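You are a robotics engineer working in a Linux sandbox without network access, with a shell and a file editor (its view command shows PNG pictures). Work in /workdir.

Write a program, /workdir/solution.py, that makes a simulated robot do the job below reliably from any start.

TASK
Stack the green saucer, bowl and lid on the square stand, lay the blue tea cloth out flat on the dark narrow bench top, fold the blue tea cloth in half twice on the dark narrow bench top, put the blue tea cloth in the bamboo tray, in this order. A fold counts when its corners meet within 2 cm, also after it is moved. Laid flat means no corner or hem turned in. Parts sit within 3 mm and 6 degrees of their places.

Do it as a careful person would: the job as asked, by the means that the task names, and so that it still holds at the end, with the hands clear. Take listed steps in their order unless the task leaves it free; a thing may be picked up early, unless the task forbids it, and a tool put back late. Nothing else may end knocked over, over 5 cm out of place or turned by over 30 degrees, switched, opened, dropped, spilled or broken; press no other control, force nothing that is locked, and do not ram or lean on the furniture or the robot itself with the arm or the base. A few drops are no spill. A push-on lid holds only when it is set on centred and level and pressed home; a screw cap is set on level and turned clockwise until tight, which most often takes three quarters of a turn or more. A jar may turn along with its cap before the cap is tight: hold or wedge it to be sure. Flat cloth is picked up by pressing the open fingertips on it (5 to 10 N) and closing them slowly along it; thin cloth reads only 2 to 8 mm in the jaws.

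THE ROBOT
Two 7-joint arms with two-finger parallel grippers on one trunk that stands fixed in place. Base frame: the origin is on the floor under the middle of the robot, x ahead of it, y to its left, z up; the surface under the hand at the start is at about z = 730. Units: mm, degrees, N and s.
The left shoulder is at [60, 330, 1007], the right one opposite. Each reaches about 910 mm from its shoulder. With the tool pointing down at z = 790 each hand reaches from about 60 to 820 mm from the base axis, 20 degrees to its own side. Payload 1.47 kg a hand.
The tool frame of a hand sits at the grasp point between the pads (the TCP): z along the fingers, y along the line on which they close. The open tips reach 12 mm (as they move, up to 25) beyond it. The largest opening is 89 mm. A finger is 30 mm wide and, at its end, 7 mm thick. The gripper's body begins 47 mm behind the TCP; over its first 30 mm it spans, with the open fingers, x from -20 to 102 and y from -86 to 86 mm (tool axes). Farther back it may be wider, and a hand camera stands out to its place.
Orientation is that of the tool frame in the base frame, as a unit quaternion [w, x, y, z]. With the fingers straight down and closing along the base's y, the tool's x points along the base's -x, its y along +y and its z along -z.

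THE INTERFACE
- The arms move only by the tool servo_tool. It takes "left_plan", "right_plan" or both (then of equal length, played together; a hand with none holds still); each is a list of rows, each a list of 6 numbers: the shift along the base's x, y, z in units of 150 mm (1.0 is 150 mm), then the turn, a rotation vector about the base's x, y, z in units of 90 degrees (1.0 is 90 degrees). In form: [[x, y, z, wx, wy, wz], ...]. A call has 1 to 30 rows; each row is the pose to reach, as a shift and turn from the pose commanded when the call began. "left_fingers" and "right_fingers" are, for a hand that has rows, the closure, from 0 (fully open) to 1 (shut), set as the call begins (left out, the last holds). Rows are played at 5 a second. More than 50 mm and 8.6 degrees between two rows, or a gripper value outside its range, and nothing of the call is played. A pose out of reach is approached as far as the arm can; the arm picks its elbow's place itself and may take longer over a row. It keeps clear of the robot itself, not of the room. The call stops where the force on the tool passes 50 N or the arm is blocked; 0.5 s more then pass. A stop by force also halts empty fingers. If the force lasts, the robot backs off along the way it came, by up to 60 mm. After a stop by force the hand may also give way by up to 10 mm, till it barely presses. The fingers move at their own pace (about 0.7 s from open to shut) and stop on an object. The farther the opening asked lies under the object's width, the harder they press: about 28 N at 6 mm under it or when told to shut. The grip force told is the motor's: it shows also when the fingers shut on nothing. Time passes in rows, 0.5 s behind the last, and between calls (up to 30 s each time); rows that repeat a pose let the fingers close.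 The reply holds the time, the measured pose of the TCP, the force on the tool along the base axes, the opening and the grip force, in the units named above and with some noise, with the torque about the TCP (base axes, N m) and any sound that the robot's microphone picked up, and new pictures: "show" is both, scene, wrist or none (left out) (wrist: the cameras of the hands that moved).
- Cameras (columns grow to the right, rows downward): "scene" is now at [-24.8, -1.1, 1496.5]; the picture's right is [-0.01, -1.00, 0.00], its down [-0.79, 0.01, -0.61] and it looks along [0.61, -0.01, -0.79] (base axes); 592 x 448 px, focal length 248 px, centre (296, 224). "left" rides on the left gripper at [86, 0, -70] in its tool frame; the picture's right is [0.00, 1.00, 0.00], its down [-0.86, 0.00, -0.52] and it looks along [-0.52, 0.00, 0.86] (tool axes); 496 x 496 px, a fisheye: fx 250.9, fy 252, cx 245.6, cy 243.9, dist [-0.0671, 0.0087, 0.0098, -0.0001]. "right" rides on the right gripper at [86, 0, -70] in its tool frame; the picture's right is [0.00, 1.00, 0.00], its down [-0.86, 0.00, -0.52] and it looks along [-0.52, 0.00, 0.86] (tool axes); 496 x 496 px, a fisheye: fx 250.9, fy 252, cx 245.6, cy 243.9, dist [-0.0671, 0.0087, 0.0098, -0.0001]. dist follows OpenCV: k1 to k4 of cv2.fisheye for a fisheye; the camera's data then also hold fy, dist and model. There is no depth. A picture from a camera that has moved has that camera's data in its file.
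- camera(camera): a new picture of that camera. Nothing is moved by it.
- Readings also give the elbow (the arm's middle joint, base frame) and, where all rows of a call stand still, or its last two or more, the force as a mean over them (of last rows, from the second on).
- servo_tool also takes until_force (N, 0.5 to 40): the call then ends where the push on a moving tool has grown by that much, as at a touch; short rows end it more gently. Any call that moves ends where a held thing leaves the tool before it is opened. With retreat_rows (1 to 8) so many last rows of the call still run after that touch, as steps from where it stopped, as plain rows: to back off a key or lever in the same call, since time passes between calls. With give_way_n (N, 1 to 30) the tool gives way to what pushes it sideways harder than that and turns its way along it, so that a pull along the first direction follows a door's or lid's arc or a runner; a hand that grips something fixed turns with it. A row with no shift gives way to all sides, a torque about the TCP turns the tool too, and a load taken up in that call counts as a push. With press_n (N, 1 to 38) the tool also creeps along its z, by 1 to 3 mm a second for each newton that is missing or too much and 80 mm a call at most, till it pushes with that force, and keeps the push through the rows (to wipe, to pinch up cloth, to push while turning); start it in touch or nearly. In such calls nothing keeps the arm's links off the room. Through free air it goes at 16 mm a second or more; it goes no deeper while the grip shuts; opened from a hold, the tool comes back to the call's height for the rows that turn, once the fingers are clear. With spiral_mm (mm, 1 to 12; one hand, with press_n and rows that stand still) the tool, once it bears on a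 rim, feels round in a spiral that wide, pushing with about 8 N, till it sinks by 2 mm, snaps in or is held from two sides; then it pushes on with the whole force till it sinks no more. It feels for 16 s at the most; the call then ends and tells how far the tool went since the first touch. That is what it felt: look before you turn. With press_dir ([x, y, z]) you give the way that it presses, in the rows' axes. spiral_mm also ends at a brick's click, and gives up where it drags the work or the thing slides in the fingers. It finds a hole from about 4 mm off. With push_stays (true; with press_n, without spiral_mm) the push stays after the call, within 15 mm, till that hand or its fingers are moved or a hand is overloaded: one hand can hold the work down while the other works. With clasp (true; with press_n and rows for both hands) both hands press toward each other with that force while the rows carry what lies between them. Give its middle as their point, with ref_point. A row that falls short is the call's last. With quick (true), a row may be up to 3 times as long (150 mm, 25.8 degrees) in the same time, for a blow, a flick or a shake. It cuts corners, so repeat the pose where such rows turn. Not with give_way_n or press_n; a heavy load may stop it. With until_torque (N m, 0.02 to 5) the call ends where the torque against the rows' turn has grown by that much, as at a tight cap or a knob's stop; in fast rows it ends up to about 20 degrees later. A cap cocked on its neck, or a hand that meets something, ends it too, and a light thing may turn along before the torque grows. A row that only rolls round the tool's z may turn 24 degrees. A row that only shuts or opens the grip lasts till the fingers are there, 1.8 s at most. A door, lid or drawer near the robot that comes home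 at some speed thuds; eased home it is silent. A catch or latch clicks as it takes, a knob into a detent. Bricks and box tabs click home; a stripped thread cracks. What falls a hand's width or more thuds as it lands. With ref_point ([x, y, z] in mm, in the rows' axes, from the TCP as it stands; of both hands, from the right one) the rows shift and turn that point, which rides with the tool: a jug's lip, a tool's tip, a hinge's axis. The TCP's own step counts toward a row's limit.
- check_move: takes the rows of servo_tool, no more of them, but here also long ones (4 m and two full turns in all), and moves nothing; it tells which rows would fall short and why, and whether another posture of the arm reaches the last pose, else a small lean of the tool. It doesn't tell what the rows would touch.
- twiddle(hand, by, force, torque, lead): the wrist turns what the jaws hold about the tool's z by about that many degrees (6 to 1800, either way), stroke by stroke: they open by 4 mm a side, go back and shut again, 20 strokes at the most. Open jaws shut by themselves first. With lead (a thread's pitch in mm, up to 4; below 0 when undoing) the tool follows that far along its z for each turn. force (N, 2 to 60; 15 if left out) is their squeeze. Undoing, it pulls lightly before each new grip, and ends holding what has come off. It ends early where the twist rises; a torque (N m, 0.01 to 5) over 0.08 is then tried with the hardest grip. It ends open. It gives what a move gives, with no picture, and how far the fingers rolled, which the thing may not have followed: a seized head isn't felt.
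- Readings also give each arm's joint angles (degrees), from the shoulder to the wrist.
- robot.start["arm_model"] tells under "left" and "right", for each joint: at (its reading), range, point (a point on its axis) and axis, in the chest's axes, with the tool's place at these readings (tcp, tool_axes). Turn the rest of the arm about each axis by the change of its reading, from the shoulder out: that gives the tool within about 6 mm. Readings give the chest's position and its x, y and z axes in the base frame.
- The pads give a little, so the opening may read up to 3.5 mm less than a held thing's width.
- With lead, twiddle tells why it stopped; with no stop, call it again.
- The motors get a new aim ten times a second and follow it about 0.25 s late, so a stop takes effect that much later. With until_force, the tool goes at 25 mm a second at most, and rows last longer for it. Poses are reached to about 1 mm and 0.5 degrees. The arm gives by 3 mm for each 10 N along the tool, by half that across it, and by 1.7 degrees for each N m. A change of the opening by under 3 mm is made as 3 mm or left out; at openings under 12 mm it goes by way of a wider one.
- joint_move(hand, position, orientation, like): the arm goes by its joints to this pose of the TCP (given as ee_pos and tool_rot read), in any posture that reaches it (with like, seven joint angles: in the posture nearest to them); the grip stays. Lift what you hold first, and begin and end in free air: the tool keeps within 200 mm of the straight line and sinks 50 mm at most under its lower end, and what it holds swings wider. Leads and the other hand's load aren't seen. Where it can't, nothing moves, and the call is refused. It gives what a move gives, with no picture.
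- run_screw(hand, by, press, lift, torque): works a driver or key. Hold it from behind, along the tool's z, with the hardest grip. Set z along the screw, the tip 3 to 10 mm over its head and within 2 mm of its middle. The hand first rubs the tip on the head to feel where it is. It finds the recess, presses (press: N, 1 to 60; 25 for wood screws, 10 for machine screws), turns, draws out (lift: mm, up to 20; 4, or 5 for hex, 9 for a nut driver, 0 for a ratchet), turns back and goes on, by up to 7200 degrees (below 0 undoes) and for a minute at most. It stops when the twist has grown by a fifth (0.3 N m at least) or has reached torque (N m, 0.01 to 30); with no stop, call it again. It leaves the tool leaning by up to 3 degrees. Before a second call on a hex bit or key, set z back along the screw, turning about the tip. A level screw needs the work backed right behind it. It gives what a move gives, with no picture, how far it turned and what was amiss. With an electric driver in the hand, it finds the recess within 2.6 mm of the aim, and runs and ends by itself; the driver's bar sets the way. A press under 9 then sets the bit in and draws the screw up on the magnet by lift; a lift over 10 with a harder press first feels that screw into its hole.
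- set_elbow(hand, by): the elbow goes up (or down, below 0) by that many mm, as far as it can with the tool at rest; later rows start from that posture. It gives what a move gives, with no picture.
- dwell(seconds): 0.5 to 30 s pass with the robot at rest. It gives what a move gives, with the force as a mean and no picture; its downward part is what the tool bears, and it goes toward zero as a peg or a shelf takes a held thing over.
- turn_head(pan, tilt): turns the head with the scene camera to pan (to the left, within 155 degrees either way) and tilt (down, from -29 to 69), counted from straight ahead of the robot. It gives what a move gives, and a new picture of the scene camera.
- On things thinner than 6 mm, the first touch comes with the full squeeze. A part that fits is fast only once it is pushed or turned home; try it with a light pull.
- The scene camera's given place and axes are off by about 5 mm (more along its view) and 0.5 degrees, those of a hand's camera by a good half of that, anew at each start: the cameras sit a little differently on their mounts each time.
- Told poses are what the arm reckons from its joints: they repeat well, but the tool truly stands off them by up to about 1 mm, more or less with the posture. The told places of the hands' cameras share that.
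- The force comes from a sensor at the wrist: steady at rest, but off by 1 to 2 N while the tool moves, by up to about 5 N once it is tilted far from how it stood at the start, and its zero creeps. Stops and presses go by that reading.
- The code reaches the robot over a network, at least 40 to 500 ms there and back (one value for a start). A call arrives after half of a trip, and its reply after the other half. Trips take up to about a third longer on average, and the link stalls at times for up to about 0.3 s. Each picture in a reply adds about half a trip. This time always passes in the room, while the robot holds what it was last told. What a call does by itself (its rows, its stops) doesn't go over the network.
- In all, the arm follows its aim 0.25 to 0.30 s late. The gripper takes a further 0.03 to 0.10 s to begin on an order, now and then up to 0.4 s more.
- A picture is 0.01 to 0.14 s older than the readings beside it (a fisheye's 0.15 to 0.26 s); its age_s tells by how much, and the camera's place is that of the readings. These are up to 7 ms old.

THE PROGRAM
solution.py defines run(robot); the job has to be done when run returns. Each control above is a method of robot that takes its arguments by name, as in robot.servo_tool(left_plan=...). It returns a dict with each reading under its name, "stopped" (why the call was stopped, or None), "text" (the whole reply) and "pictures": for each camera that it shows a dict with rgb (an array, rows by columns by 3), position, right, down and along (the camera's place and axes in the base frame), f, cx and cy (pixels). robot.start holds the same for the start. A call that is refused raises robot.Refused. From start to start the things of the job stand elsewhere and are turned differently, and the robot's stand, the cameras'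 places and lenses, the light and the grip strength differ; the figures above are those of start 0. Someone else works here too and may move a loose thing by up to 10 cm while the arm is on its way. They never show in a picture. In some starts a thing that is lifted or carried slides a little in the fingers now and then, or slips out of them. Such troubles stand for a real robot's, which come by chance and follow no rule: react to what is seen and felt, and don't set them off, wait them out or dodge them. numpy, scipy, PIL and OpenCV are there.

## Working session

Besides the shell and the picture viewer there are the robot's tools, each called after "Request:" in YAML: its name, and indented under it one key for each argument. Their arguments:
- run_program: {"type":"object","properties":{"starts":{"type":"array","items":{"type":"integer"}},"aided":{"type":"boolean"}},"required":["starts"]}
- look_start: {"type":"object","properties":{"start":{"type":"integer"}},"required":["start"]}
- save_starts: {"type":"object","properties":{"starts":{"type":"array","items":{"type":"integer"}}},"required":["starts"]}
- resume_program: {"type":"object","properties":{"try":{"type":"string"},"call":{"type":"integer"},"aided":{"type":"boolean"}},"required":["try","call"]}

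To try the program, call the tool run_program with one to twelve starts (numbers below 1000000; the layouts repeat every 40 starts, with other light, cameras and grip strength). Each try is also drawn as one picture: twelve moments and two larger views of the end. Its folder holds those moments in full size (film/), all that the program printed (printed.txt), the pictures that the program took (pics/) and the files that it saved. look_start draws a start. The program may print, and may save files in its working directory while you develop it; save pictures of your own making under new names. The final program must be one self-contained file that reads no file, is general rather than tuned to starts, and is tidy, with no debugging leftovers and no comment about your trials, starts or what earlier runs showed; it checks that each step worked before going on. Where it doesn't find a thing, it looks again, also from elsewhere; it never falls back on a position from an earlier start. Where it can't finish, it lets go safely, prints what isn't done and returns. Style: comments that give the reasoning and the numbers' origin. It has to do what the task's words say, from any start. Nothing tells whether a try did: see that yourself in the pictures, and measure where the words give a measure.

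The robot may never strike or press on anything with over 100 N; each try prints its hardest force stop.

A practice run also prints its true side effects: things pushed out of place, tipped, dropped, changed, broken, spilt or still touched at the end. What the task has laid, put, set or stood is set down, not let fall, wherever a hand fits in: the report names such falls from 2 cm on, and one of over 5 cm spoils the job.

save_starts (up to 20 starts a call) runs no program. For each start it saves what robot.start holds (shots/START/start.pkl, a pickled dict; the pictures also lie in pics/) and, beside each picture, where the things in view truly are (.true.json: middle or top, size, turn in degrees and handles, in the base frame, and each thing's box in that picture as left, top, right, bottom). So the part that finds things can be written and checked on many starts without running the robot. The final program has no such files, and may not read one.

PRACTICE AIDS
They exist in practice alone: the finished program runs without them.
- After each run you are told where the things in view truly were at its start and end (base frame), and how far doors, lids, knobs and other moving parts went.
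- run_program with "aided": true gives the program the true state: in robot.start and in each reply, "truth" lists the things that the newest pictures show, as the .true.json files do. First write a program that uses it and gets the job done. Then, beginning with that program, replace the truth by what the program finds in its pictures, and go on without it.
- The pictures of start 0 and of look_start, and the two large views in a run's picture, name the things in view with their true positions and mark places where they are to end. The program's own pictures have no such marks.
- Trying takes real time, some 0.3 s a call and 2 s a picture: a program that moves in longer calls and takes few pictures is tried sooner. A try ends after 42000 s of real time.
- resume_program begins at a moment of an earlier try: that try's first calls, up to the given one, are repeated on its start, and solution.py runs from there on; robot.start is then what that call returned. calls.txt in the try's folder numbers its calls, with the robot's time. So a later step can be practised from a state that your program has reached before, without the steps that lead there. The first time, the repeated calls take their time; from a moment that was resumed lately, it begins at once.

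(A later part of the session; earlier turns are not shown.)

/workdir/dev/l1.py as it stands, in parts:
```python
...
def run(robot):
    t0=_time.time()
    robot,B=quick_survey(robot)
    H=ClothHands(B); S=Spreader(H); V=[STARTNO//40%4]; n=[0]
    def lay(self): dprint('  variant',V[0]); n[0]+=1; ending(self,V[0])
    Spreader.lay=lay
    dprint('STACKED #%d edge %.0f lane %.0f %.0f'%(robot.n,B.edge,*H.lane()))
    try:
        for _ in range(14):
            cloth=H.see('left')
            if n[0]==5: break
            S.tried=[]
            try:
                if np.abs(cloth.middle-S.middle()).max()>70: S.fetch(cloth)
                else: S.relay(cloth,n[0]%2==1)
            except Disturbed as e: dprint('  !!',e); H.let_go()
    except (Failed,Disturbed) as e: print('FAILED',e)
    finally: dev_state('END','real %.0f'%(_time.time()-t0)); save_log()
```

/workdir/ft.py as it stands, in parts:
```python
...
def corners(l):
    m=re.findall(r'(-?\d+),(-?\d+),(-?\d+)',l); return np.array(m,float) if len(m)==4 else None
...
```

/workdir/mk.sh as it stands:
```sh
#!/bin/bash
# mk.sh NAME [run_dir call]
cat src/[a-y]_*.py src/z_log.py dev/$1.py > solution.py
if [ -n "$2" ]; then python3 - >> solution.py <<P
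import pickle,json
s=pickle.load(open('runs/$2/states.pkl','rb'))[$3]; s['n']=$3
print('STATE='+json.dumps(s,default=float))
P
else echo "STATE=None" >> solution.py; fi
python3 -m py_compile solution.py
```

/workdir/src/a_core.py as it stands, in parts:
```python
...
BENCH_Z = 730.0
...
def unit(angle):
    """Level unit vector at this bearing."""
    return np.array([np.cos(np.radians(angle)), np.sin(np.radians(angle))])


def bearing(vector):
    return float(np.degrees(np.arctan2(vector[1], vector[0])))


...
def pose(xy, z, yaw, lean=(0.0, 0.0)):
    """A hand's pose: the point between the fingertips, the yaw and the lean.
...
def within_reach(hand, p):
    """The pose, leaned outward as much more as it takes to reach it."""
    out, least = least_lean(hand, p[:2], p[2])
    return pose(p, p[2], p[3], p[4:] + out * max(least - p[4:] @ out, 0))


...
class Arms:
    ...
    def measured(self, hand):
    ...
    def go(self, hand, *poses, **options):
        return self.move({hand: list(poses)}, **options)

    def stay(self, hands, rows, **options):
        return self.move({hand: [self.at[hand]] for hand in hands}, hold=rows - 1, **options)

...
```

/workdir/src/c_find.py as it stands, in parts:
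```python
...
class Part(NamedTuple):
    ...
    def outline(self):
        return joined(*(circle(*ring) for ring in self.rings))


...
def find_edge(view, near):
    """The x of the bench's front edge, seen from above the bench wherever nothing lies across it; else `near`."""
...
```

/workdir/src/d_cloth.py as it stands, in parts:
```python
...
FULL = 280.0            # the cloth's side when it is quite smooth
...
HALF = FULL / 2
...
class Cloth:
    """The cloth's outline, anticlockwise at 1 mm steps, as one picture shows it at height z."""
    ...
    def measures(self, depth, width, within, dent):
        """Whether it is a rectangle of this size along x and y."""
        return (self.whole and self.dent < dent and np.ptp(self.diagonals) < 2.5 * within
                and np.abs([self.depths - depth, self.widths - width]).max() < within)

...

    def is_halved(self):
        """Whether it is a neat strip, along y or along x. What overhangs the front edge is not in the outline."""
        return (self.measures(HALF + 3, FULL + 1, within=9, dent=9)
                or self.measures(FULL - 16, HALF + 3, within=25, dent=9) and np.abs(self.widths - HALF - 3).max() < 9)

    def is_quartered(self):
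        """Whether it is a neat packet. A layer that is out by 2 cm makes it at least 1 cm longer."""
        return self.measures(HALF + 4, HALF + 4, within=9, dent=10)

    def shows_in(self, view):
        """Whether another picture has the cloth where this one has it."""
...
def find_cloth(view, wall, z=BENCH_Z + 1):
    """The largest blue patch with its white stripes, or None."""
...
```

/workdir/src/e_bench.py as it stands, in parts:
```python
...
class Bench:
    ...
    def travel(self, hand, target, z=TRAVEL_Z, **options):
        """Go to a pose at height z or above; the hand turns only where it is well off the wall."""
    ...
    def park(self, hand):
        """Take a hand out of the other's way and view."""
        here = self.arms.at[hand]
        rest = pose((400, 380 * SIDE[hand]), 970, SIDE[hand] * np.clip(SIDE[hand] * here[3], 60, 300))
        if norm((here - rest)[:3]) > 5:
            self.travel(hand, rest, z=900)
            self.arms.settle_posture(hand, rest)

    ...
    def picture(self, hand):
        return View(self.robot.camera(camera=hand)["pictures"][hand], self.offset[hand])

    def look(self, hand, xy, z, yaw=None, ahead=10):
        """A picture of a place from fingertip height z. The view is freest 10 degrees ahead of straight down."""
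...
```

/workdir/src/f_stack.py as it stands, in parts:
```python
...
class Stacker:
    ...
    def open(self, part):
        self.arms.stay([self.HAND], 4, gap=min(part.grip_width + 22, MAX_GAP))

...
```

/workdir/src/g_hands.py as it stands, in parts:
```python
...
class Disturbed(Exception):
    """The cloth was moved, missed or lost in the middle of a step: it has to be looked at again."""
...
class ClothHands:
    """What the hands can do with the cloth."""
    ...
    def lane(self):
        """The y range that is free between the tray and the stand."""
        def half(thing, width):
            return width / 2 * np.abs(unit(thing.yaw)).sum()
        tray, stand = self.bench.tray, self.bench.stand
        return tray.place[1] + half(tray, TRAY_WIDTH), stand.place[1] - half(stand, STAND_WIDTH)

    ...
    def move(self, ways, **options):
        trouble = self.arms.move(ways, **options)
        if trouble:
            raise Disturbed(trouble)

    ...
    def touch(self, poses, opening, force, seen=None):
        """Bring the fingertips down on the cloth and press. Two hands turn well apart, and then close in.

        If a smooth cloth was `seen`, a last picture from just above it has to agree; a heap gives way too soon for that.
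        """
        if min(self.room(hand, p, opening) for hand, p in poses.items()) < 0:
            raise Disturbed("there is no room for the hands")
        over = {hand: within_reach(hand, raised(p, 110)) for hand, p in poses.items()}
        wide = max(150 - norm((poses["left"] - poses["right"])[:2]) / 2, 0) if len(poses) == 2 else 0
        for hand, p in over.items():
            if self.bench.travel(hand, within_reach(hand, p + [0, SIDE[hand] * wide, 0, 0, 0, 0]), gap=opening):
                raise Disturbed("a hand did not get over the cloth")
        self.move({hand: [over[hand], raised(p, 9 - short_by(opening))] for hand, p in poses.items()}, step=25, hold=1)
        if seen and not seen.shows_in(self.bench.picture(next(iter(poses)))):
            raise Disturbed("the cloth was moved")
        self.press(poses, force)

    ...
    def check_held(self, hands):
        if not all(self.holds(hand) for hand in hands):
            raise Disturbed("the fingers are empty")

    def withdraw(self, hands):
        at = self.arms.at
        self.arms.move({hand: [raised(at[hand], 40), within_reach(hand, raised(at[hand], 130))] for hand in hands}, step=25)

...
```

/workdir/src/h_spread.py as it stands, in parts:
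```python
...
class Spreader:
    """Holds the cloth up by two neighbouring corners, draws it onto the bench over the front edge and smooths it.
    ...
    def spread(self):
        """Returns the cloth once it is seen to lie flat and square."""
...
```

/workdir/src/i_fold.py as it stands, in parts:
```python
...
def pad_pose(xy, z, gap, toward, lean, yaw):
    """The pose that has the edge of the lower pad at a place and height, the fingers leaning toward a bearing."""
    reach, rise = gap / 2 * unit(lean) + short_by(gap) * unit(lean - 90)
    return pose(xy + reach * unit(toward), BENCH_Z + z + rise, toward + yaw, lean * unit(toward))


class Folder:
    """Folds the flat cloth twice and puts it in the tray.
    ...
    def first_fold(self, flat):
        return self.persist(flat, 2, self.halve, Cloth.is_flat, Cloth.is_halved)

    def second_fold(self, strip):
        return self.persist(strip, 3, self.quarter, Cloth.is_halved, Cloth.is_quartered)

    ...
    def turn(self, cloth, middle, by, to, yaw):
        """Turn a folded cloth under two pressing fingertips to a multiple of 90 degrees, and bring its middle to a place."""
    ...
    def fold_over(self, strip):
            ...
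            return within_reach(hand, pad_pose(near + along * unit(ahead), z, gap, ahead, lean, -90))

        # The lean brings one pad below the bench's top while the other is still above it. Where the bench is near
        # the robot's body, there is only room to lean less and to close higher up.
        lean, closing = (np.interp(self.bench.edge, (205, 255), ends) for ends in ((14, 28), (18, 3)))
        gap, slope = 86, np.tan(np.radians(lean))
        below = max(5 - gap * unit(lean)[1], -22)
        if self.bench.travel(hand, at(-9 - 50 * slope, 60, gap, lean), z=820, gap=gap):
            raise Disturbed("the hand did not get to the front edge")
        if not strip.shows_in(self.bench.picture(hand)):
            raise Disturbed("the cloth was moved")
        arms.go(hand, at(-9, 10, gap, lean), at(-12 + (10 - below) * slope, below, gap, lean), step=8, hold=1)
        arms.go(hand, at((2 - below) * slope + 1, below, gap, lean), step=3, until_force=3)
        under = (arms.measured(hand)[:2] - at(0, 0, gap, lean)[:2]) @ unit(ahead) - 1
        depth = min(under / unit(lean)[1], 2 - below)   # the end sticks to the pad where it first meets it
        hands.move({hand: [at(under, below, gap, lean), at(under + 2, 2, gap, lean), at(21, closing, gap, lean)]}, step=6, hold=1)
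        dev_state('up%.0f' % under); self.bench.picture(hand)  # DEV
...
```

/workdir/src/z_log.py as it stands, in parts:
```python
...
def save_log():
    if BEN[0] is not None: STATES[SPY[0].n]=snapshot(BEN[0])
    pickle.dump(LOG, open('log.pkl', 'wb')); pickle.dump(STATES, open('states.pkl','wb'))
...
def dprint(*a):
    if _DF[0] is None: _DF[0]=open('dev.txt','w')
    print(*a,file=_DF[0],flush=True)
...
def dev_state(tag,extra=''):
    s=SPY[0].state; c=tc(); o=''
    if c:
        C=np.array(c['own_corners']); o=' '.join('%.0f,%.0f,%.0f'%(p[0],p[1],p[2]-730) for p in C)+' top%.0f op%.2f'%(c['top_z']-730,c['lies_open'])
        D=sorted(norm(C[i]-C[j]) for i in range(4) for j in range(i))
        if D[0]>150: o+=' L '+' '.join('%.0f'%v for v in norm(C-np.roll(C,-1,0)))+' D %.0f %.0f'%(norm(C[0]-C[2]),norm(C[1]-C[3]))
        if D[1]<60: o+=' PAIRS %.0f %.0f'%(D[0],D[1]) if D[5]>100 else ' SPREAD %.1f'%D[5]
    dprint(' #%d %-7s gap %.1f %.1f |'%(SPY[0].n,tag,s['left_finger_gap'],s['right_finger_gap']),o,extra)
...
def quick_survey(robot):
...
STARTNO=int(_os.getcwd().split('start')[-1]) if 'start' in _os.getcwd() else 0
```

```bash
cd /workdir; python3 - <<'E'
p='src/d_cloth.py'; s=open(p).read()
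a=s.index('    def is_halved(self):'); b=s.index('    def is_quartered(self)')
s=s[:a]+'''    def is_halved(self):
        """Whether it is a neat strip, along y or along x. What overhangs the front edge is not in the outline."""
        across, along = sorted((self.depths, self.widths), key=np.mean)
        return (self.whole and self.dent < 14 and np.ptp(self.diagonals) < 25 and np.abs(along - FULL + 10).max() < 26
                and abs(across.mean() - HALF - 3) < 9 and np.ptp(across) < 20)

'''+s[b:]
open(p,'w').write(s)
E
cat > dev/f1.py <<'E'
MAXLAYS=3
V=STARTNO//40%3
def face_grip(self,seen,near,ahead,yaw,over):
    hand, hands, arms = self.HAND, self.hands, self.arms
    def at(along, z, gap, lean):
        return within_reach(hand, pad_pose(near + along * unit(ahead), z, gap, ahead, lean, yaw))
    lean, closing = (np.interp(self.bench.edge, (205, 255), ends) for ends in ((14, 28), (18, 3)))
    gap, slope = 86, np.tan(np.radians(lean))
    below = max(5 - gap * unit(lean)[1], -22)
    if self.bench.travel(hand, at(-9 - 50 * slope, 60, gap, lean), z=820, gap=gap):
        raise Disturbed("the hand did not get to the front edge")
    if not seen.shows_in(self.bench.picture(hand)):
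        raise Disturbed("the cloth was moved")
    arms.go(hand, at(-9, 10, gap, lean), at(-12 + (10 - below) * slope, below, gap, lean), step=8, hold=1)
    arms.go(hand, at((2 - below) * slope + 1+over-13, below, gap, lean), step=3, until_force=3)
    under = (arms.measured(hand)[:2] - at(0, 0, gap, lean)[:2]) @ unit(ahead) - 1
    hands.move({hand: [at(under, below, gap, lean), at(under + 2, 2, gap, lean), at(over+8, closing, gap, lean)]}, step=6, hold=1)
    dev_state('up%.0f' % under)
    for gap in np.linspace(gap, 14, 6)[1:]:
        arms.go(hand, at(over+8, closing, gap, lean), gap=gap, hold=1)
    arms.stay([hand], 3, gap=0)
    dev_state('shut')
    hands.check_held([hand])
    return at,lean
def far_end(self,xy,ahead):
    view=self.bench.look('left',xy,930,90)
    c=find_cloth(view,self.bench.wall,BENCH_Z+2)
    o=c.outline-xy; al=o@unit(ahead); ac=o@unit(ahead+90)
    m=(al>al.max()-30)&(np.abs(ac)<50)
    sides=(al>al.max()-70)&(al<al.max()-25)
    return np.median(al[m]), (np.median(ac[sides&(ac>0)])+np.median(ac[sides&(ac<0)]))/2
def fold_over(self,strip):
    hand, hands, arms = self.HAND, self.hands, self.arms
    far, ahead = strip.corners[1:3].mean(0), strip.yaw
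    near = far - FULL * unit(ahead)
    self.bench.park(hand)
    f0=far_end(self,far,ahead)
    self.bench.park('left')
    at,lean=face_grip(self,strip,near,ahead,-90,13)
    hands.move({hand:[at(10,35,0,lean),at(-5,40,0,lean)]},step=5,hold=1)
    f1=far_end(self,far,ahead)
    dev_state('taut','f0 %.1f %.1f f1 %.1f %.1f far %.1f yaw %.1f'%(*f0,*f1,far[0],ahead))
    self.bench.park('left')
    moved=f0[0]-f1[0]; depth=moved-5-9
    end=FULL-moved-depth-6
    mid=(end+0)/2; r=end-mid
    arc=[at(mid-r*unit(a)[0],max(r*unit(a)[1],40*(a<90)),0,30-a/4) for a in range(30,170,20)]
    hands.move({hand: arc + [at(end, 12, 0, -10)]}, step=13, hold=1)
    dev_state('over','moved %.1f end %.1f lean %s'%(moved,end,arms.at[hand][4:]))
    arms.stay([hand], 3, gap=40)
    hands.withdraw([hand])
    hands.expected, self.fold_side = far - (HALF / 2+moved) * unit(ahead), 180.0
Folder.fold_over=fold_over
def pat(F,packet,corner):
    H=F.hands; c=packet.corners[corner]; w=unit(bearing(c-packet.corners[corner-2]))
    p=within_reach('right',pose(c-20*w,BENCH_Z+10,bearing(w)+90-360*(bearing(w)+90>-30)))
    H.touch({'right':p},0,8); F.arms.stay(['right'],5,press_n=8); H.withdraw(['right']); dev_state('patted')
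def trail(F,packet,lean,gap0):
    hand, hands, arms, tray = F.HAND, F.hands, F.arms, F.bench.tray.place
    near_right, far_right = packet.corners[:2]
    fold, back = (near_right + far_right) / 2, bearing(far_right - near_right) + 90
    def at(xy, z, gap, back=90, lean=lean): return within_reach(hand, pad_pose(np.asarray(xy), z, gap, back, lean, -270))
    def beside(by, z, gap=gap0): return at(fold + by * unit(back), z, gap, back)
    F.bench.travel(hand, beside(-12, 60), z=820, gap=gap0)
    hands.move({hand: [beside(-12, 10)]}, step=20, hold=1)
    arms.go(hand, beside(-12, -2), step=3, until_force=2)
    floor = arms.measured(hand)[2] - beside(0, 0)[2] + 1
    hands.move({hand: [beside(-12, floor), beside(16, floor), beside(24, floor + 8)]}, step=6, hold=1)
    dev_state('under','floor %.1f'%floor); F.bench.picture(hand)
    hands.move({hand: [beside(24, floor + 8, 0)]}, step=10, gap=0, hold=3)
    dev_state('shut'); F.bench.picture(hand)
    hands.check_held([hand])
    finish(F,[])
def finish(F,first):
    hand, hands, arms, tray = F.HAND, F.hands, F.arms, F.bench.tray.place
    def at(xy, z, gap, back=90, lean=35): return within_reach(hand, pad_pose(np.asarray(xy), z, gap, back, lean, -270))
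    rim, end = hands.lane()[0], tray[:2] - [0, 63]
    stops = first+[(rim + 45, 38), (rim - 30, 38), (rim - 100, 26), (end[1], 16)]
    hands.move({hand: [at((tray[0], y), z, 0) for y, z in stops]}, step=12, hold=1)
    dev_state('in')
    hands.move({hand: [at(end, 16, 24)]}, gap=24, hold=2)
    hands.move({hand: [at(end - [0, 25], 40, 24), at(end, 130, 24, lean=0)]}, step=15)
    hands.expected = tray[:2]
def run(robot):
    t0=_time.time()
    robot,B=quick_survey(robot)
    H=ClothHands(B); S=Spreader(H); F=Folder(H)
    dprint('STACKED #%d edge %.0f lane %.0f %.0f V%d'%(robot.n,B.edge,*H.lane(),V))
    Cloth.is_quartered=lambda s: s.measures(HALF+4,HALF+4,within=22,dent=20)
    see=lambda: H.see('right',BENCH_Z+6)
    try:
        p=F.second_fold(F.first_fold(S.spread()))
        pat(F,p,2); p=see()
        goal = np.array([B.tray.place[0], H.lane()[0] + HALF / 2 + 70])
        if V==0:
            F.turn(p,p.corners.mean(0),0,goal,-180); p=see(); trail(F,p,35,40)
        if V==1:
            F.turn(p,p.corners.mean(0),90,goal+[0,35],-270); p=see(); trail(F,p,45,40)
        if V==2:
            y=np.mean(H.lane()); e=find_edge(p.view,B.edge); w=p.widths.mean()-4
            F.turn(p,p.corners.mean(0),-90,(e-20+w/2,y),-180); p=see()
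            m=p.corners[1:3].mean(0)-w/2*unit(p.yaw)
            if abs(m[0]-(e-20+w/2))>3: F.turn(p,m,0,(e-20+w/2,y),-270); p=see()
            near=p.corners[1:3].mean(0)-w*unit(p.yaw)
            at,lean=face_grip(F,p,near,p.yaw,-270,20)
            H.move({'right':[at(50,90,0,lean),at(100,160,0,10)]},step=15); dev_state('hang')
            rim=H.lane()[0]; finish(F,[(rim+170,160),(rim+150,115),(rim+95,60)])
        p=see(); pat(F,p,{0:2,1:3,2:2}[V]); see()
    except (Failed,Disturbed,Spoilt) as e: print('FAILED',repr(e))
    finally: dev_state('END','real %.0f'%(_time.time()-t0)); save_log()
E
./mk.sh f1; python3 sm.py 066 2>/dev/null | head -5; python3 sm.py 065 | cut -c1-150 | head -14; grep -n "def find_edge" -A22 src/c_find.py
```

```text
066:6  | 
066:7  | 
066:8  | 
066:12  | 
065:6  | 
065:7  | 
065:8  | 
065:12  | 
065:46  | 
065:47  | 
065:48  | 
065:52  | 
58:def find_edge(view, near):
59-    """The x of the bench's front edge, seen from above the bench wherever nothing lies across it; else `near`."""
60-    xs = near + np.arange(-25, 25, 0.5)
61-    points = at_height(np.stack(np.meshgrid(xs, view.place[1] + np.arange(-150, 151, 3), indexing="ij"), -1), BENCH_Z)
62-    warm = view.sample(view.red - view.blue, points)
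63-    bare = view.sees(points).all(0) & (warm[-16:].min(0) > 0.15) & (np.abs(warm[:16]).max(0) < 0.15)
64-    if bare.sum() < 10:
65-        return near
66-    profile = warm[:, bare].mean(1)
67-    return xs[np.argmax(profile > (profile[:16].mean() + profile[-16:].mean()) / 2)]
68-
69-
70-def bench_points(view, wall, z, step):
71-    """A grid at height z under the camera, and which of its points are over the bench and in view."""
72-    points = at_height(grid((wall - BENCH_DEPTH / 2, view.place[1]), 320, step), z)
73-    return points, view.sees(points) & (np.abs(points[..., 0] - wall + BENCH_DEPTH / 2) < BENCH_DEPTH / 2)
74-
75-
76-def blobs(mask, points, least, most):
77-    """The points of each patch whose area lies in this range."""
78-    cell = (points[1, 0, 0] - points[0, 0, 0]) ** 2
79-    labels, count = ndimage.label(ndimage.binary_fill_holes(ndimage.binary_opening(mask)))
80-    areas = np.bincount(labels.ravel()) * cell
```

Request:
run_program:
  starts: [19,1,23,28,49,45,64,66,105,95,98,83]
  aided: true

```text
start 19: the program ran to its end; ended at 396 s after 171 calls; force stops 0; side effects: none; picture: runs/073_start19/film.png
truly, at the start (base frame, mm): square brewing stand middle [527.0, 270.0, 737.0], turned 154.0 degrees; green saucer middle [593.0, 427.0, 739.0], turned -41.0 degrees; brewing bowl middle [472.0, 437.0, 753.0], turned -167.0 degrees; brewing bowl lid middle [387.0, 337.0, 743.0], turned -55.0 degrees; blue tea cloth middle [616.0, 57.0, 747.0], its own corners [[601.0, 7.0, 731.0], [590.0, 117.0, 731.0], [721.0, 119.0, 731.0], [605.0, -67.0, 731.0]], 33% lying open; dark narrow bench top top [574.0, -215.0, 730.0], turned -90.0 degrees; cloth tray top [550.0, -205.0, 735.0], turned -90.0 degrees;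 bamboo tray middle [550.0, -205.0, 739.0], turned -90.0 degrees; upper lantern storey middle [460.0, -405.0, 750.0], turned -90.0 degrees
truly, at the end (base frame, mm): square brewing stand middle [527.0, 270.0, 737.0], turned 154.0 degrees; green saucer middle [593.0, 427.0, 739.0], turned -41.0 degrees; brewing bowl middle [472.0, 437.0, 753.0], turned -167.0 degrees; brewing bowl lid middle [387.0, 337.0, 743.0], turned -55.0 degrees; blue tea cloth middle [536.0, -192.0, 743.0], its own corners [[597.0, -138.0, 740.0], [529.0, -89.0, 760.0], [527.0, -83.0, 757.0], [588.0, -139.0, 742.0]], 29% lying open; dark narrow bench top top [574.0, -215.0, 730.0], turned -90.0 degrees; cloth tray top [550.0, -205.0, 735.0], turned -90.0 degrees; bamboo tray middle [550.0, -205.0, 739.0], turned -90.0 degrees; upper lantern storey middle [460.0, -405.0, 750.0], turned -90.0 degrees; large lantern roof middle [585.0, -450.0, 753.0], turned -90.0 degrees; finished pagoda lantern middle [728.0, -480.0, 869.0], turned -90.0 degrees; lotus bud middle [477.0, 763.0, 796.0], turned -90.0 degrees; lantern floor middle [460.0, -505.0, 745.0], turned -90.0 degrees; small pink petal middle [338.0, 747.0, 769.0], turned 0.0 degrees

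start 1: the program ran to its end; ended at 172 s after 76 calls; force stops 0; side effects: tea cloth on the floor; picture: runs/073_start1/film.png
truly, at the start (base frame, mm): square brewing stand middle [482.0, 231.0, 737.0], turned -56.0 degrees; green saucer middle [543.0, 388.0, 739.0], turned 115.0 degrees; brewing bowl middle [338.0, 314.0, 753.0], turned 161.0 degrees; brewing bowl lid middle [320.0, 195.0, 743.0], turned -113.0 degrees; blue tea cloth middle [406.0, 15.0, 746.0], its own corners [[394.0, -30.0, 731.0], [380.0, 67.0, 732.0], [483.0, 100.0, 731.0], [424.0, -120.0, 731.0]], 35% lying open; dark narrow bench top top [424.0, -265.0, 730.0], turned -90.0 degrees; cloth tray top [400.0, -255.0, 735.0], turned -90.0 degrees; bamboo tray middle [400.0, -255.0, 739.0], turned -90.0 degrees
truly, at the end (base frame, mm): square brewing stand middle [482.0, 231.0, 737.0], turned -56.0 degrees; green saucer middle [543.0, 388.0, 739.0], turned 115.0 degrees; brewing bowl middle [338.0, 314.0, 753.0], turned 161.0 degrees; brewing bowl lid middle [320.0, 195.0, 743.0], turned -113.0 degrees; dark narrow bench top top [424.0, -265.0, 730.0], turned -90.0 degrees; cloth tray top [400.0, -255.0, 735.0], turned -90.0 degrees; lotus bud middle [327.0, 713.0, 796.0], turned -90.0 degrees; upper lantern storey middle [310.0, -455.0, 750.0], turned -90.0 degrees; large lantern roof middle [435.0, -500.0, 753.0], turned -90.0 degrees; finished pagoda lantern middle [578.0, -530.0, 869.0], turned -90.0 degrees; small pink petal middle [258.0, 731.0, 769.0], turned 0.0 degrees; brass incense cup middle [403.0, 770.0, 739.0], turned -90.0 degrees; bamboo tray middle [400.0, -255.0, 739.0], turned -90.0 degrees; seed pod middle [328.0, 825.0, 771.0],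 turned 90.0 degrees; small pink petal middle [188.0, 697.0, 769.0], turned 0.0 degrees; lantern floor middle [310.0, -555.0, 745.0], turned -90.0 degrees
Spreading the cloth: out of reach; looking again.
FAILED Failed('the cloth was not found')

start 23: the program ran to its end; ended at 231 s after 97 calls; force stops 0; side effects: tea cloth on the floor; picture: runs/073_start23/film.png
truly, at the start (base frame, mm): square brewing stand middle [571.0, 311.0, 737.0], turned -22.0 degrees; green saucer middle [596.0, 454.0, 739.0], turned -87.0 degrees; brewing bowl middle [400.0, 429.0, 753.0], turned 126.0 degrees; brewing bowl lid middle [412.0, 143.0, 743.0], turned 9.0 degrees; blue tea cloth middle [559.0, 63.0, 747.0], its own corners [[561.0, 25.0, 731.0], [548.0, 119.0, 731.0], [627.0, 149.0, 731.0], [569.0, -74.0, 731.0]], 34% lying open; dark narrow bench top top [524.0, -215.0, 730.0], turned -90.0 degrees; cloth tray top [500.0, -205.0, 735.0], turned -90.0 degrees; bamboo tray middle [500.0, -205.0, 739.0], turned -90.0 degrees
truly, at the end (base frame, mm): square brewing stand middle [571.0, 311.0, 737.0], turned -22.0 degrees; green saucer middle [596.0, 454.0, 739.0], turned -87.0 degrees; brewing bowl middle [400.0, 429.0, 753.0], turned 126.0 degrees; brewing bowl lid middle [468.0, 108.0, 743.0], turned 42.0 degrees; blue tea cloth middle [306.0, -20.0, 18.0], its own corners [[245.0, 73.0, 1.0], [385.0, -104.0, 22.0], [286.0, -107.0, 1.0], [216.0, -8.0, 1.0]], 26% lying open; dark narrow bench top top [524.0, -215.0, 730.0], turned -90.0 degrees; cloth tray top [500.0, -205.0, 735.0], turned -90.0 degrees; lotus bud middle [427.0, 763.0, 796.0], turned -90.0 degrees; upper lantern storey middle [410.0, -405.0, 750.0], turned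 -90.0 degrees; lantern floor middle [410.0, -505.0, 745.0], turned -90.0 degrees; large lantern roof middle [535.0, -450.0, 753.0], turned -90.0 degrees; small pink petal middle [358.0, 781.0, 769.0], turned 0.0 degrees; brass incense cup middle [503.0, 820.0, 739.0], turned -90.0 degrees; bamboo tray middle [500.0, -205.0, 739.0], turned -90.0 degrees; small pink petal middle [288.0, 747.0, 769.0], turned 0.0 degrees; finished pagoda lantern middle [678.0, -480.0, 869.0], turned -90.0 degrees
Spreading the cloth: out of reach; looking again.
FAILED Failed('the cloth was not found')

start 28: the program ran to its end; ended at 134 s after 66 calls; force stops 0; side effects: tea cloth on the floor; picture: runs/073_start28/film.png
truly, at the start (base frame, mm): square brewing stand middle [609.0, 201.0, 737.0], turned -91.0 degrees; green saucer middle [582.0, 374.0, 739.0], turned -70.0 degrees; brewing bowl middle [359.0, 417.0, 753.0], turned -128.0 degrees; brewing bowl lid middle [356.0, 217.0, 743.0], turned -105.0 degrees; blue tea cloth middle [485.0, 44.0, 747.0], its own corners [[496.0, 1.0, 731.0], [459.0, 94.0, 732.0], [512.0, 139.0, 731.0], [547.0, -81.0, 731.0]], 32% lying open; dark narrow bench top top [524.0, -265.0, 730.0], turned -90.0 degrees; cloth tray top [500.0, -255.0, 735.0], turned -90.0 degrees; bamboo tray middle [500.0, -255.0, 739.0], turned -90.0 degrees
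truly, at the end (base frame, mm): square brewing stand middle [609.0, 201.0, 737.0], turned -91.0 degrees; green saucer middle [582.0, 374.0, 739.0], turned -70.0 degrees; brewing bowl middle [359.0, 417.0, 753.0], turned -128.0 degrees; brewing bowl lid middle [356.0, 217.0, 743.0], turned -105.0 degrees; blue tea cloth middle [275.0, -109.0, 11.0], its own corners [[181.0, -232.0, 1.0], [384.0, -138.0, 8.0], [279.0, 36.0, 2.0], [230.0, -126.0, 24.0]], 39% lying open; dark narrow bench top top [524.0, -265.0, 730.0], turned -90.0 degrees; cloth tray top [500.0, -255.0, 735.0], turned -90.0 degrees; lotus bud middle [427.0, 713.0, 796.0], turned -90.0 degrees; upper lantern storey middle [410.0, -455.0, 750.0], turned -90.0 degrees; small pink petal middle [358.0, 731.0, 769.0], turned 0.0 degrees; brass incense cup middle [503.0, 770.0, 739.0], turned -90.0 degrees; lantern floor middle [410.0, -555.0, 745.0], turned -90.0 degrees; bamboo tray middle [500.0, -255.0, 739.0], turned -90.0 degrees; large lantern roof middle [535.0, -500.0, 753.0], turned -90.0 degrees; small pink petal middle [288.0, 697.0, 769.0], turned 0.0 degrees; petal rack middle [353.0, 765.0, 740.0], turned -90.0 degrees
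Spreading the cloth: out of reach; looking again.
FAILED Failed('the cloth was not found')

start 49: the program ran to its end; ended at 491 s after 235 calls; force stops 0; side effects: none; picture: runs/073_start49/film.png
truly, at the start (base frame, mm): square brewing stand middle [678.0, 211.0, 737.0], turned 95.0 degrees; green saucer middle [724.0, 374.0, 739.0], turned -124.0 degrees; brewing bowl middle [523.0, 362.0, 753.0], turned 172.0 degrees; brewing bowl lid middle [522.0, 214.0, 743.0], turned 133.0 degrees; blue tea cloth middle [675.0, 5.0, 747.0], its own corners [[670.0, -41.0, 731.0], [666.0, 62.0, 731.0], [746.0, 94.0, 731.0], [693.0, -123.0, 731.0]], 31% lying open; dark narrow bench top top [624.0, -265.0, 730.0], turned -90.0 degrees; cloth tray top [600.0, -255.0, 735.0], turned -90.0 degrees; bamboo tray middle [600.0, -255.0, 739.0], turned -90.0 degrees; upper lantern storey middle [510.0, -455.0, 750.0], turned -90.0 degrees
truly, at the end (base frame, mm): square brewing stand middle [678.0, 211.0, 737.0], turned 95.0 degrees; green saucer middle [724.0, 374.0, 739.0], turned -124.0 degrees; brewing bowl middle [523.0, 362.0, 753.0], turned 172.0 degrees; brewing bowl lid middle [522.0, 214.0, 743.0], turned 133.0 degrees; blue tea cloth middle [599.0, -253.0, 738.0], its own corners [[531.0, -186.0, 736.0], [531.0, -196.0, 737.0], [531.0, -193.0, 736.0], [531.0, -190.0, 738.0]], 26% lying open; dark narrow bench top top [624.0, -265.0, 730.0], turned -90.0 degrees; cloth tray top [600.0, -255.0, 735.0], turned -90.0 degrees; bamboo tray middle [600.0, -255.0, 739.0], turned -90.0 degrees; upper lantern storey middle [510.0, -455.0, 750.0], turned -90.0 degrees; large lantern roof middle [635.0, -500.0, 753.0], turned -90.0 degrees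; finished pagoda lantern middle [778.0, -530.0, 869.0], turned -90.0 degrees; small pink petal middle [388.0, 697.0, 769.0], turned 0.0 degrees; lotus bud middle [527.0, 713.0, 796.0], turned -90.0 degrees; lantern floor middle [510.0, -555.0, 745.0], turned -90.0 degrees; small pink petal middle [458.0, 731.0, 769.0], turned 0.0 degrees; small pink petal middle [388.0, 765.0, 769.0], turned 0.0 degrees
Spreading the cloth: the fingers are empty; looking again.
FAILED Disturbed('there is no room for the hands')

start 45: the program ran to its end; ended at 583 s after 255 calls; force stops 0; side effects: none; picture: runs/073_start45/film.png
truly, at the start (base frame, mm): square brewing stand middle [564.0, 241.0, 737.0], turned 133.0 degrees; green saucer middle [523.0, 412.0, 739.0], turned -14.0 degrees; brewing bowl middle [396.0, 398.0, 753.0], turned -38.0 degrees; brewing bowl lid middle [372.0, 276.0, 743.0], turned -160.0 degrees; blue tea cloth middle [547.0, -3.0, 748.0], its own corners [[526.0, -46.0, 733.0], [513.0, 74.0, 731.0], [614.0, 91.0, 731.0], [568.0, -135.0, 731.0]], 35% lying open; dark narrow bench top top [524.0, -265.0, 730.0], turned -90.0 degrees; cloth tray top [500.0, -255.0, 735.0], turned -90.0 degrees; bamboo tray middle [500.0, -255.0, 739.0], turned -90.0 degrees; upper lantern storey middle [410.0, -455.0, 750.0], turned -90.0 degrees; large lantern roof middle [535.0, -500.0, 753.0], turned -90.0 degrees
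truly, at the end (base frame, mm): square brewing stand middle [653.0, 259.0, 737.0], turned 131.0 degrees; green saucer middle [523.0, 412.0, 739.0], turned -14.0 degrees; brewing bowl middle [396.0, 398.0, 753.0], turned -38.0 degrees; brewing bowl lid middle [372.0, 276.0, 743.0], turned -160.0 degrees; blue tea cloth middle [496.0, -259.0, 739.0], its own corners [[433.0, -200.0, 736.0], [421.0, -208.0, 738.0], [430.0, -183.0, 738.0], [430.0, -200.0, 736.0]], 27% lying open; dark narrow bench top top [524.0, -265.0, 730.0], turned -90.0 degrees; cloth tray top [500.0, -255.0, 735.0], turned -90.0 degrees; bamboo tray middle [500.0, -255.0, 739.0], turned -90.0 degrees; upper lantern storey middle [410.0, -455.0, 750.0], turned -90.0 degrees; large lantern roof middle [535.0, -500.0, 753.0], turned -90.0 degrees; lotus bud middle [427.0, 712.0, 796.0], turned -90.0 degrees; finished pagoda lantern middle [677.0, -530.0, 869.0], turned -90.0 degrees; small pink petal middle [288.0, 697.0, 769.0], turned 0.0 degrees; lantern floor middle [410.0, -555.0, 745.0], turned -90.0 degrees; small pink petal middle [358.0, 731.0, 769.0], turned 0.0 degrees
FAILED Disturbed('there is no room for the hands')

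start 64: the program ran to its end; ended at 345 s after 169 calls; force stops 0; side effects: none; picture: runs/073_start64/film.png
truly, at the start (base frame, mm): square brewing stand middle [552.0, 317.0, 737.0], turned -94.0 degrees; green saucer middle [524.0, 444.0, 739.0], turned -89.0 degrees; brewing bowl middle [399.0, 212.0, 753.0], turned 102.0 degrees; brewing bowl lid middle [377.0, 525.0, 743.0], turned -104.0 degrees; blue tea cloth middle [584.0, 110.0, 746.0], its own corners [[559.0, 56.0, 734.0], [560.0, 182.0, 731.0], [652.0, 202.0, 733.0], [604.0, -17.0, 731.0]], 32% lying open; dark narrow bench top top [524.0, -165.0, 730.0], turned -90.0 degrees; cloth tray top [500.0, -155.0, 735.0], turned -90.0 degrees; bamboo tray middle [500.0, -155.0, 739.0], turned -90.0 degrees; upper lantern storey middle [410.0, -355.0, 750.0], turned -90.0 degrees
truly, at the end (base frame, mm): square brewing stand middle [552.0, 317.0, 737.0], turned -94.0 degrees; green saucer middle [524.0, 444.0, 739.0], turned -89.0 degrees; brewing bowl middle [637.0, 217.0, 753.0], turned 111.0 degrees; brewing bowl lid middle [377.0, 525.0, 743.0], turned -104.0 degrees; blue tea cloth middle [493.0, 134.0, 733.0], its own corners [[424.0, 196.0, 734.0], [424.0, 193.0, 732.0], [422.0, 196.0, 732.0], [422.0, 190.0, 734.0]], 26% lying open; dark narrow bench top top [524.0, -165.0, 730.0], turned -90.0 degrees; cloth tray top [500.0, -155.0, 735.0], turned -90.0 degrees; bamboo tray middle [500.0, -155.0, 739.0], turned -90.0 degrees; upper lantern storey middle [410.0, -355.0, 750.0], turned -90.0 degrees
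FAILED Disturbed('the fingers are empty')

start 66: the program ran to its end; ended at 450 s after 184 calls; force stops 0; side effects: none; picture: runs/073_start66/film.png
truly, at the start (base frame, mm): square brewing stand middle [527.0, 237.0, 737.0], turned -25.0 degrees; green saucer middle [516.0, 398.0, 739.0], turned -3.0 degrees; brewing bowl middle [370.0, 355.0, 753.0], turned -131.0 degrees; brewing bowl lid middle [369.0, 236.0, 743.0], turned 155.0 degrees; blue tea cloth middle [608.0, -6.0, 747.0], its own corners [[617.0, -41.0, 731.0], [588.0, 43.0, 731.0], [650.0, 89.0, 731.0], [660.0, -137.0, 731.0]], 33% lying open; dark narrow bench top top [524.0, -265.0, 730.0], turned -90.0 degrees; cloth tray top [500.0, -255.0, 735.0], turned -90.0 degrees; bamboo tray middle [500.0, -255.0, 739.0], turned -90.0 degrees; upper lantern storey middle [410.0, -455.0, 750.0], turned -90.0 degrees; large lantern roof middle [535.0, -500.0, 753.0], turned -90.0 degrees
truly, at the end (base frame, mm): square brewing stand middle [527.0, 237.0, 737.0], turned -25.0 degrees; green saucer middle [516.0, 398.0, 739.0], turned -3.0 degrees; brewing bowl middle [370.0, 355.0, 753.0], turned -131.0 degrees; brewing bowl lid middle [369.0, 236.0, 743.0], turned 155.0 degrees; blue tea cloth middle [502.0, -259.0, 738.0], its own corners [[437.0, -195.0, 737.0], [439.0, -198.0, 736.0], [438.0, -192.0, 739.0], [436.0, -192.0, 738.0]], 26% lying open; dark narrow bench top top [524.0, -265.0, 730.0], turned -90.0 degrees; cloth tray top [500.0, -255.0, 735.0], turned -90.0 degrees; bamboo tray middle [500.0, -255.0, 739.0], turned -90.0 degrees; upper lantern storey middle [410.0, -455.0, 750.0], turned -90.0 degrees; large lantern roof middle [535.0, -500.0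, 753.0], turned -90.0 degrees; lotus bud middle [427.0, 712.0, 796.0], turned -90.0 degrees; finished pagoda lantern middle [677.0, -530.0, 869.0], turned -90.0 degrees; lantern floor middle [410.0, -555.0, 745.0], turned -90.0 degrees; small pink petal middle [288.0, 697.0, 769.0], turned 0.0 degrees; small pink petal middle [358.0, 731.0, 769.0], turned 0.0 degrees
FAILED Disturbed('there is no room for the hands')

start 105: the program ran to its end; ended at 491 s after 217 calls; force stops 0; side effects: none; picture: runs/073_start105/film.png
truly, at the start (base frame, mm): square brewing stand middle [643.0, 291.0, 737.0], turned -74.0 degrees; green saucer middle [651.0, 436.0, 739.0], turned 49.0 degrees; brewing bowl middle [482.0, 400.0, 753.0], turned 155.0 degrees; brewing bowl lid middle [401.0, 215.0, 743.0], turned 89.0 degrees; blue tea cloth middle [575.0, 66.0, 747.0], its own corners [[541.0, 10.0, 731.0], [537.0, 121.0, 731.0], [647.0, 158.0, 731.0], [604.0, -65.0, 731.0]], 35% lying open; dark narrow bench top top [574.0, -215.0, 730.0], turned -90.0 degrees; cloth tray top [550.0, -205.0, 735.0], turned -90.0 degrees; small pink petal middle [338.0, 747.0, 769.0], turned 0.0 degrees; lotus bud middle [477.0, 763.0, 796.0], turned -90.0 degrees; small pink petal middle [338.0, 815.0, 769.0], turned 0.0 degrees; small pink petal middle [408.0, 781.0, 769.0], turned 0.0 degrees; small pink petal middle [408.0, 849.0, 769.0], turned 0.0 degrees; petal rack middle [403.0, 815.0, 740.0], turned -90.0 degrees; small pink petal middle [338.0, 883.0, 769.0], turned 0.0 degrees; bamboo tray middle [550.0, -205.0, 739.0], turned -90.0 degrees; seed pod middle [478.0, 875.0, 771.0], turned 90.0 degrees
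truly, at the end (base frame, mm): square brewing stand middle [643.0, 291.0, 737.0], turned -74.0 degrees; green saucer middle [651.0, 436.0, 739.0], turned 49.0 degrees; brewing bowl middle [482.0, 400.0, 753.0], turned 155.0 degrees; brewing bowl lid middle [402.0, 222.0, 743.0], turned 92.0 degrees; blue tea cloth middle [553.0, -227.0, 739.0], its own corners [[620.0, -168.0, 746.0], [620.0, -167.0, 746.0], [620.0, -161.0, 736.0], [616.0, -159.0, 736.0]], 25% lying open; dark narrow bench top top [574.0, -215.0, 730.0], turned -90.0 degrees; cloth tray top [550.0, -205.0, 735.0], turned -90.0 degrees; bamboo tray middle [550.0, -205.0, 739.0], turned -90.0 degrees; upper lantern storey middle [460.0, -405.0, 750.0], turned -90.0 degrees; large lantern roof middle [585.0, -450.0, 753.0], turned -90.0 degrees; finished pagoda lantern middle [728.0, -480.0, 869.0], turned -90.0 degrees; lotus bud middle [477.0, 763.0, 796.0], turned -90.0 degrees; small pink petal middle [338.0, 747.0, 769.0], turned 0.0 degrees
FAILED Disturbed('there is no room for the hands')

start 95: the program ran to its end; ended at 455 s after 212 calls; force stops 0; side effects: none; picture: runs/073_start95/film.png
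truly, at the start (base frame, mm): square brewing stand middle [668.0, 264.0, 737.0], turned 115.0 degrees; green saucer middle [585.0, 410.0, 739.0], turned 95.0 degrees; brewing bowl middle [476.0, 384.0, 753.0], turned -146.0 degrees; brewing bowl lid middle [521.0, 192.0, 743.0], turned -59.0 degrees; blue tea cloth middle [637.0, 70.0, 746.0], its own corners [[643.0, 26.0, 731.0], [615.0, 132.0, 731.0], [674.0, 167.0, 731.0], [681.0, -58.0, 731.0]], 32% lying open; dark narrow bench top top [624.0, -265.0, 730.0], turned -90.0 degrees; cloth tray top [600.0, -255.0, 735.0], turned -90.0 degrees; bamboo tray middle [600.0, -255.0, 739.0], turned -90.0 degrees; upper lantern storey middle [510.0, -455.0, 750.0], turned -90.0 degrees
truly, at the end (base frame, mm): square brewing stand middle [668.0, 264.0, 737.0], turned 115.0 degrees; green saucer middle [585.0, 410.0, 739.0], turned 95.0 degrees; brewing bowl middle [476.0, 384.0, 753.0], turned -146.0 degrees; brewing bowl lid middle [521.0, 192.0, 743.0], turned -59.0 degrees; blue tea cloth middle [597.0, -273.0, 738.0], its own corners [[667.0, -208.0, 737.0], [661.0, -207.0, 736.0], [660.0, -212.0, 740.0], [662.0, -211.0, 739.0]], 26% lying open; dark narrow bench top top [624.0, -265.0, 730.0], turned -90.0 degrees; cloth tray top [600.0, -257.0, 735.0], turned -90.0 degrees; bamboo tray middle [600.0, -257.0, 739.0], turned -90.0 degrees; upper lantern storey middle [510.0, -455.0, 750.0], turned -90.0 degrees; large lantern roof middle [635.0, -500.0, 753.0], turned -90.0 degrees; finished pagoda lantern middle [778.0, -530.0, 869.0], turned -90.0 degrees; small pink petal middle [388.0, 697.0, 769.0], turned 0.0 degrees; lotus bud middle [527.0, 713.0, 796.0], turned -90.0 degrees; small pink petal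 middle [458.0, 731.0, 769.0], turned 0.0 degrees; small pink petal middle [388.0, 765.0, 769.0], turned 0.0 degrees
FAILED Disturbed('there is no room for the hands')

start 98: the program ran to its end; ended at 381 s after 169 calls; force stops 0; side effects: none; picture: runs/073_start98/film.png
truly, at the start (base frame, mm): square brewing stand middle [717.0, 272.0, 737.0], turned 72.0 degrees; green saucer middle [683.0, 423.0, 739.0], turned -141.0 degrees; brewing bowl middle [520.0, 422.0, 753.0], turned 111.0 degrees; brewing bowl lid middle [483.0, 314.0, 743.0], turned 177.0 degrees; blue tea cloth middle [661.0, 57.0, 746.0], its own corners [[624.0, 13.0, 731.0], [641.0, 123.0, 731.0], [756.0, 125.0, 731.0], [667.0, -68.0, 731.0]], 32% lying open; dark narrow bench top top [624.0, -215.0, 730.0], turned -90.0 degrees; cloth tray top [600.0, -205.0, 735.0], turned -90.0 degrees; bamboo tray middle [600.0, -205.0, 739.0], turned -90.0 degrees
truly, at the end (base frame, mm): square brewing stand middle [717.0, 272.0, 737.0], turned 72.0 degrees; green saucer middle [683.0, 423.0, 739.0], turned -141.0 degrees; brewing bowl middle [520.0, 422.0, 753.0], turned 111.0 degrees; brewing bowl lid middle [483.0, 314.0, 743.0], turned 177.0 degrees; blue tea cloth middle [598.0, -230.0, 740.0], its own corners [[675.0, -167.0, 736.0], [655.0, -169.0, 736.0], [639.0, -153.0, 736.0], [668.0, -169.0, 737.0]], 28% lying open; dark narrow bench top top [624.0, -215.0, 730.0], turned -90.0 degrees; cloth tray top [600.0, -209.0, 735.0], turned -90.0 degrees; bamboo tray middle [600.0, -209.0, 739.0], turned -90.0 degrees; upper lantern storey middle [510.0, -405.0, 750.0], turned -90.0 degrees; large lantern roof middle [635.0, -450.0, 753.0], turned -90.0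 degrees; finished pagoda lantern middle [777.0, -480.0, 869.0], turned -90.0 degrees; small pink petal middle [388.0, 747.0, 769.0], turned 0.0 degrees; lotus bud middle [527.0, 762.0, 796.0], turned -90.0 degrees
FAILED Disturbed('there is no room for the hands')

start 83: the program ran to its end; ended at 166 s after 76 calls; force stops 0; side effects: tea cloth on the floor; picture: runs/073_start83/film.png
truly, at the start (base frame, mm): square brewing stand middle [500.0, 214.0, 737.0], turned 87.0 degrees; green saucer middle [555.0, 359.0, 739.0], turned -66.0 degrees; brewing bowl middle [322.0, 198.0, 753.0], turned 87.0 degrees; brewing bowl lid middle [343.0, 411.0, 743.0], turned 29.0 degrees; blue tea cloth middle [510.0, 43.0, 748.0], its own corners [[496.0, -15.0, 731.0], [488.0, 99.0, 731.0], [565.0, 134.0, 731.0], [536.0, -85.0, 731.0]], 32% lying open; dark narrow bench top top [424.0, -265.0, 730.0], turned -90.0 degrees; cloth tray top [400.0, -255.0, 735.0], turned -90.0 degrees; bamboo tray middle [400.0, -255.0, 739.0], turned -90.0 degrees
truly, at the end (base frame, mm): square brewing stand middle [500.0, 214.0, 737.0], turned 87.0 degrees; green saucer middle [555.0, 359.0, 739.0], turned -66.0 degrees; brewing bowl middle [322.0, 198.0, 753.0], turned 87.0 degrees; brewing bowl lid middle [343.0, 411.0, 743.0], turned 29.0 degrees; dark narrow bench top top [424.0, -265.0, 730.0], turned -90.0 degrees; cloth tray top [400.0, -255.0, 735.0], turned -90.0 degrees; lotus bud middle [327.0, 713.0, 796.0], turned -90.0 degrees; upper lantern storey middle [310.0, -455.0, 750.0], turned -90.0 degrees; large lantern roof middle [435.0, -500.0, 753.0], turned -90.0 degrees; finished pagoda lantern middle [578.0, -530.0, 869.0], turned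 -90.0 degrees; small pink petal middle [258.0, 731.0, 769.0], turned 0.0 degrees; bamboo tray middle [400.0, -255.0, 739.0], turned -90.0 degrees; brass incense cup middle [403.0, 770.0, 739.0], turned -90.0 degrees; seed pod middle [328.0, 825.0, 771.0], turned 90.0 degrees; small pink petal middle [188.0, 697.0, 769.0], turned 0.0 degrees; lantern floor middle [310.0, -555.0, 745.0], turned -90.0 degrees
Spreading the cloth: out of reach; looking again.
FAILED Failed('the cloth was not found')
```

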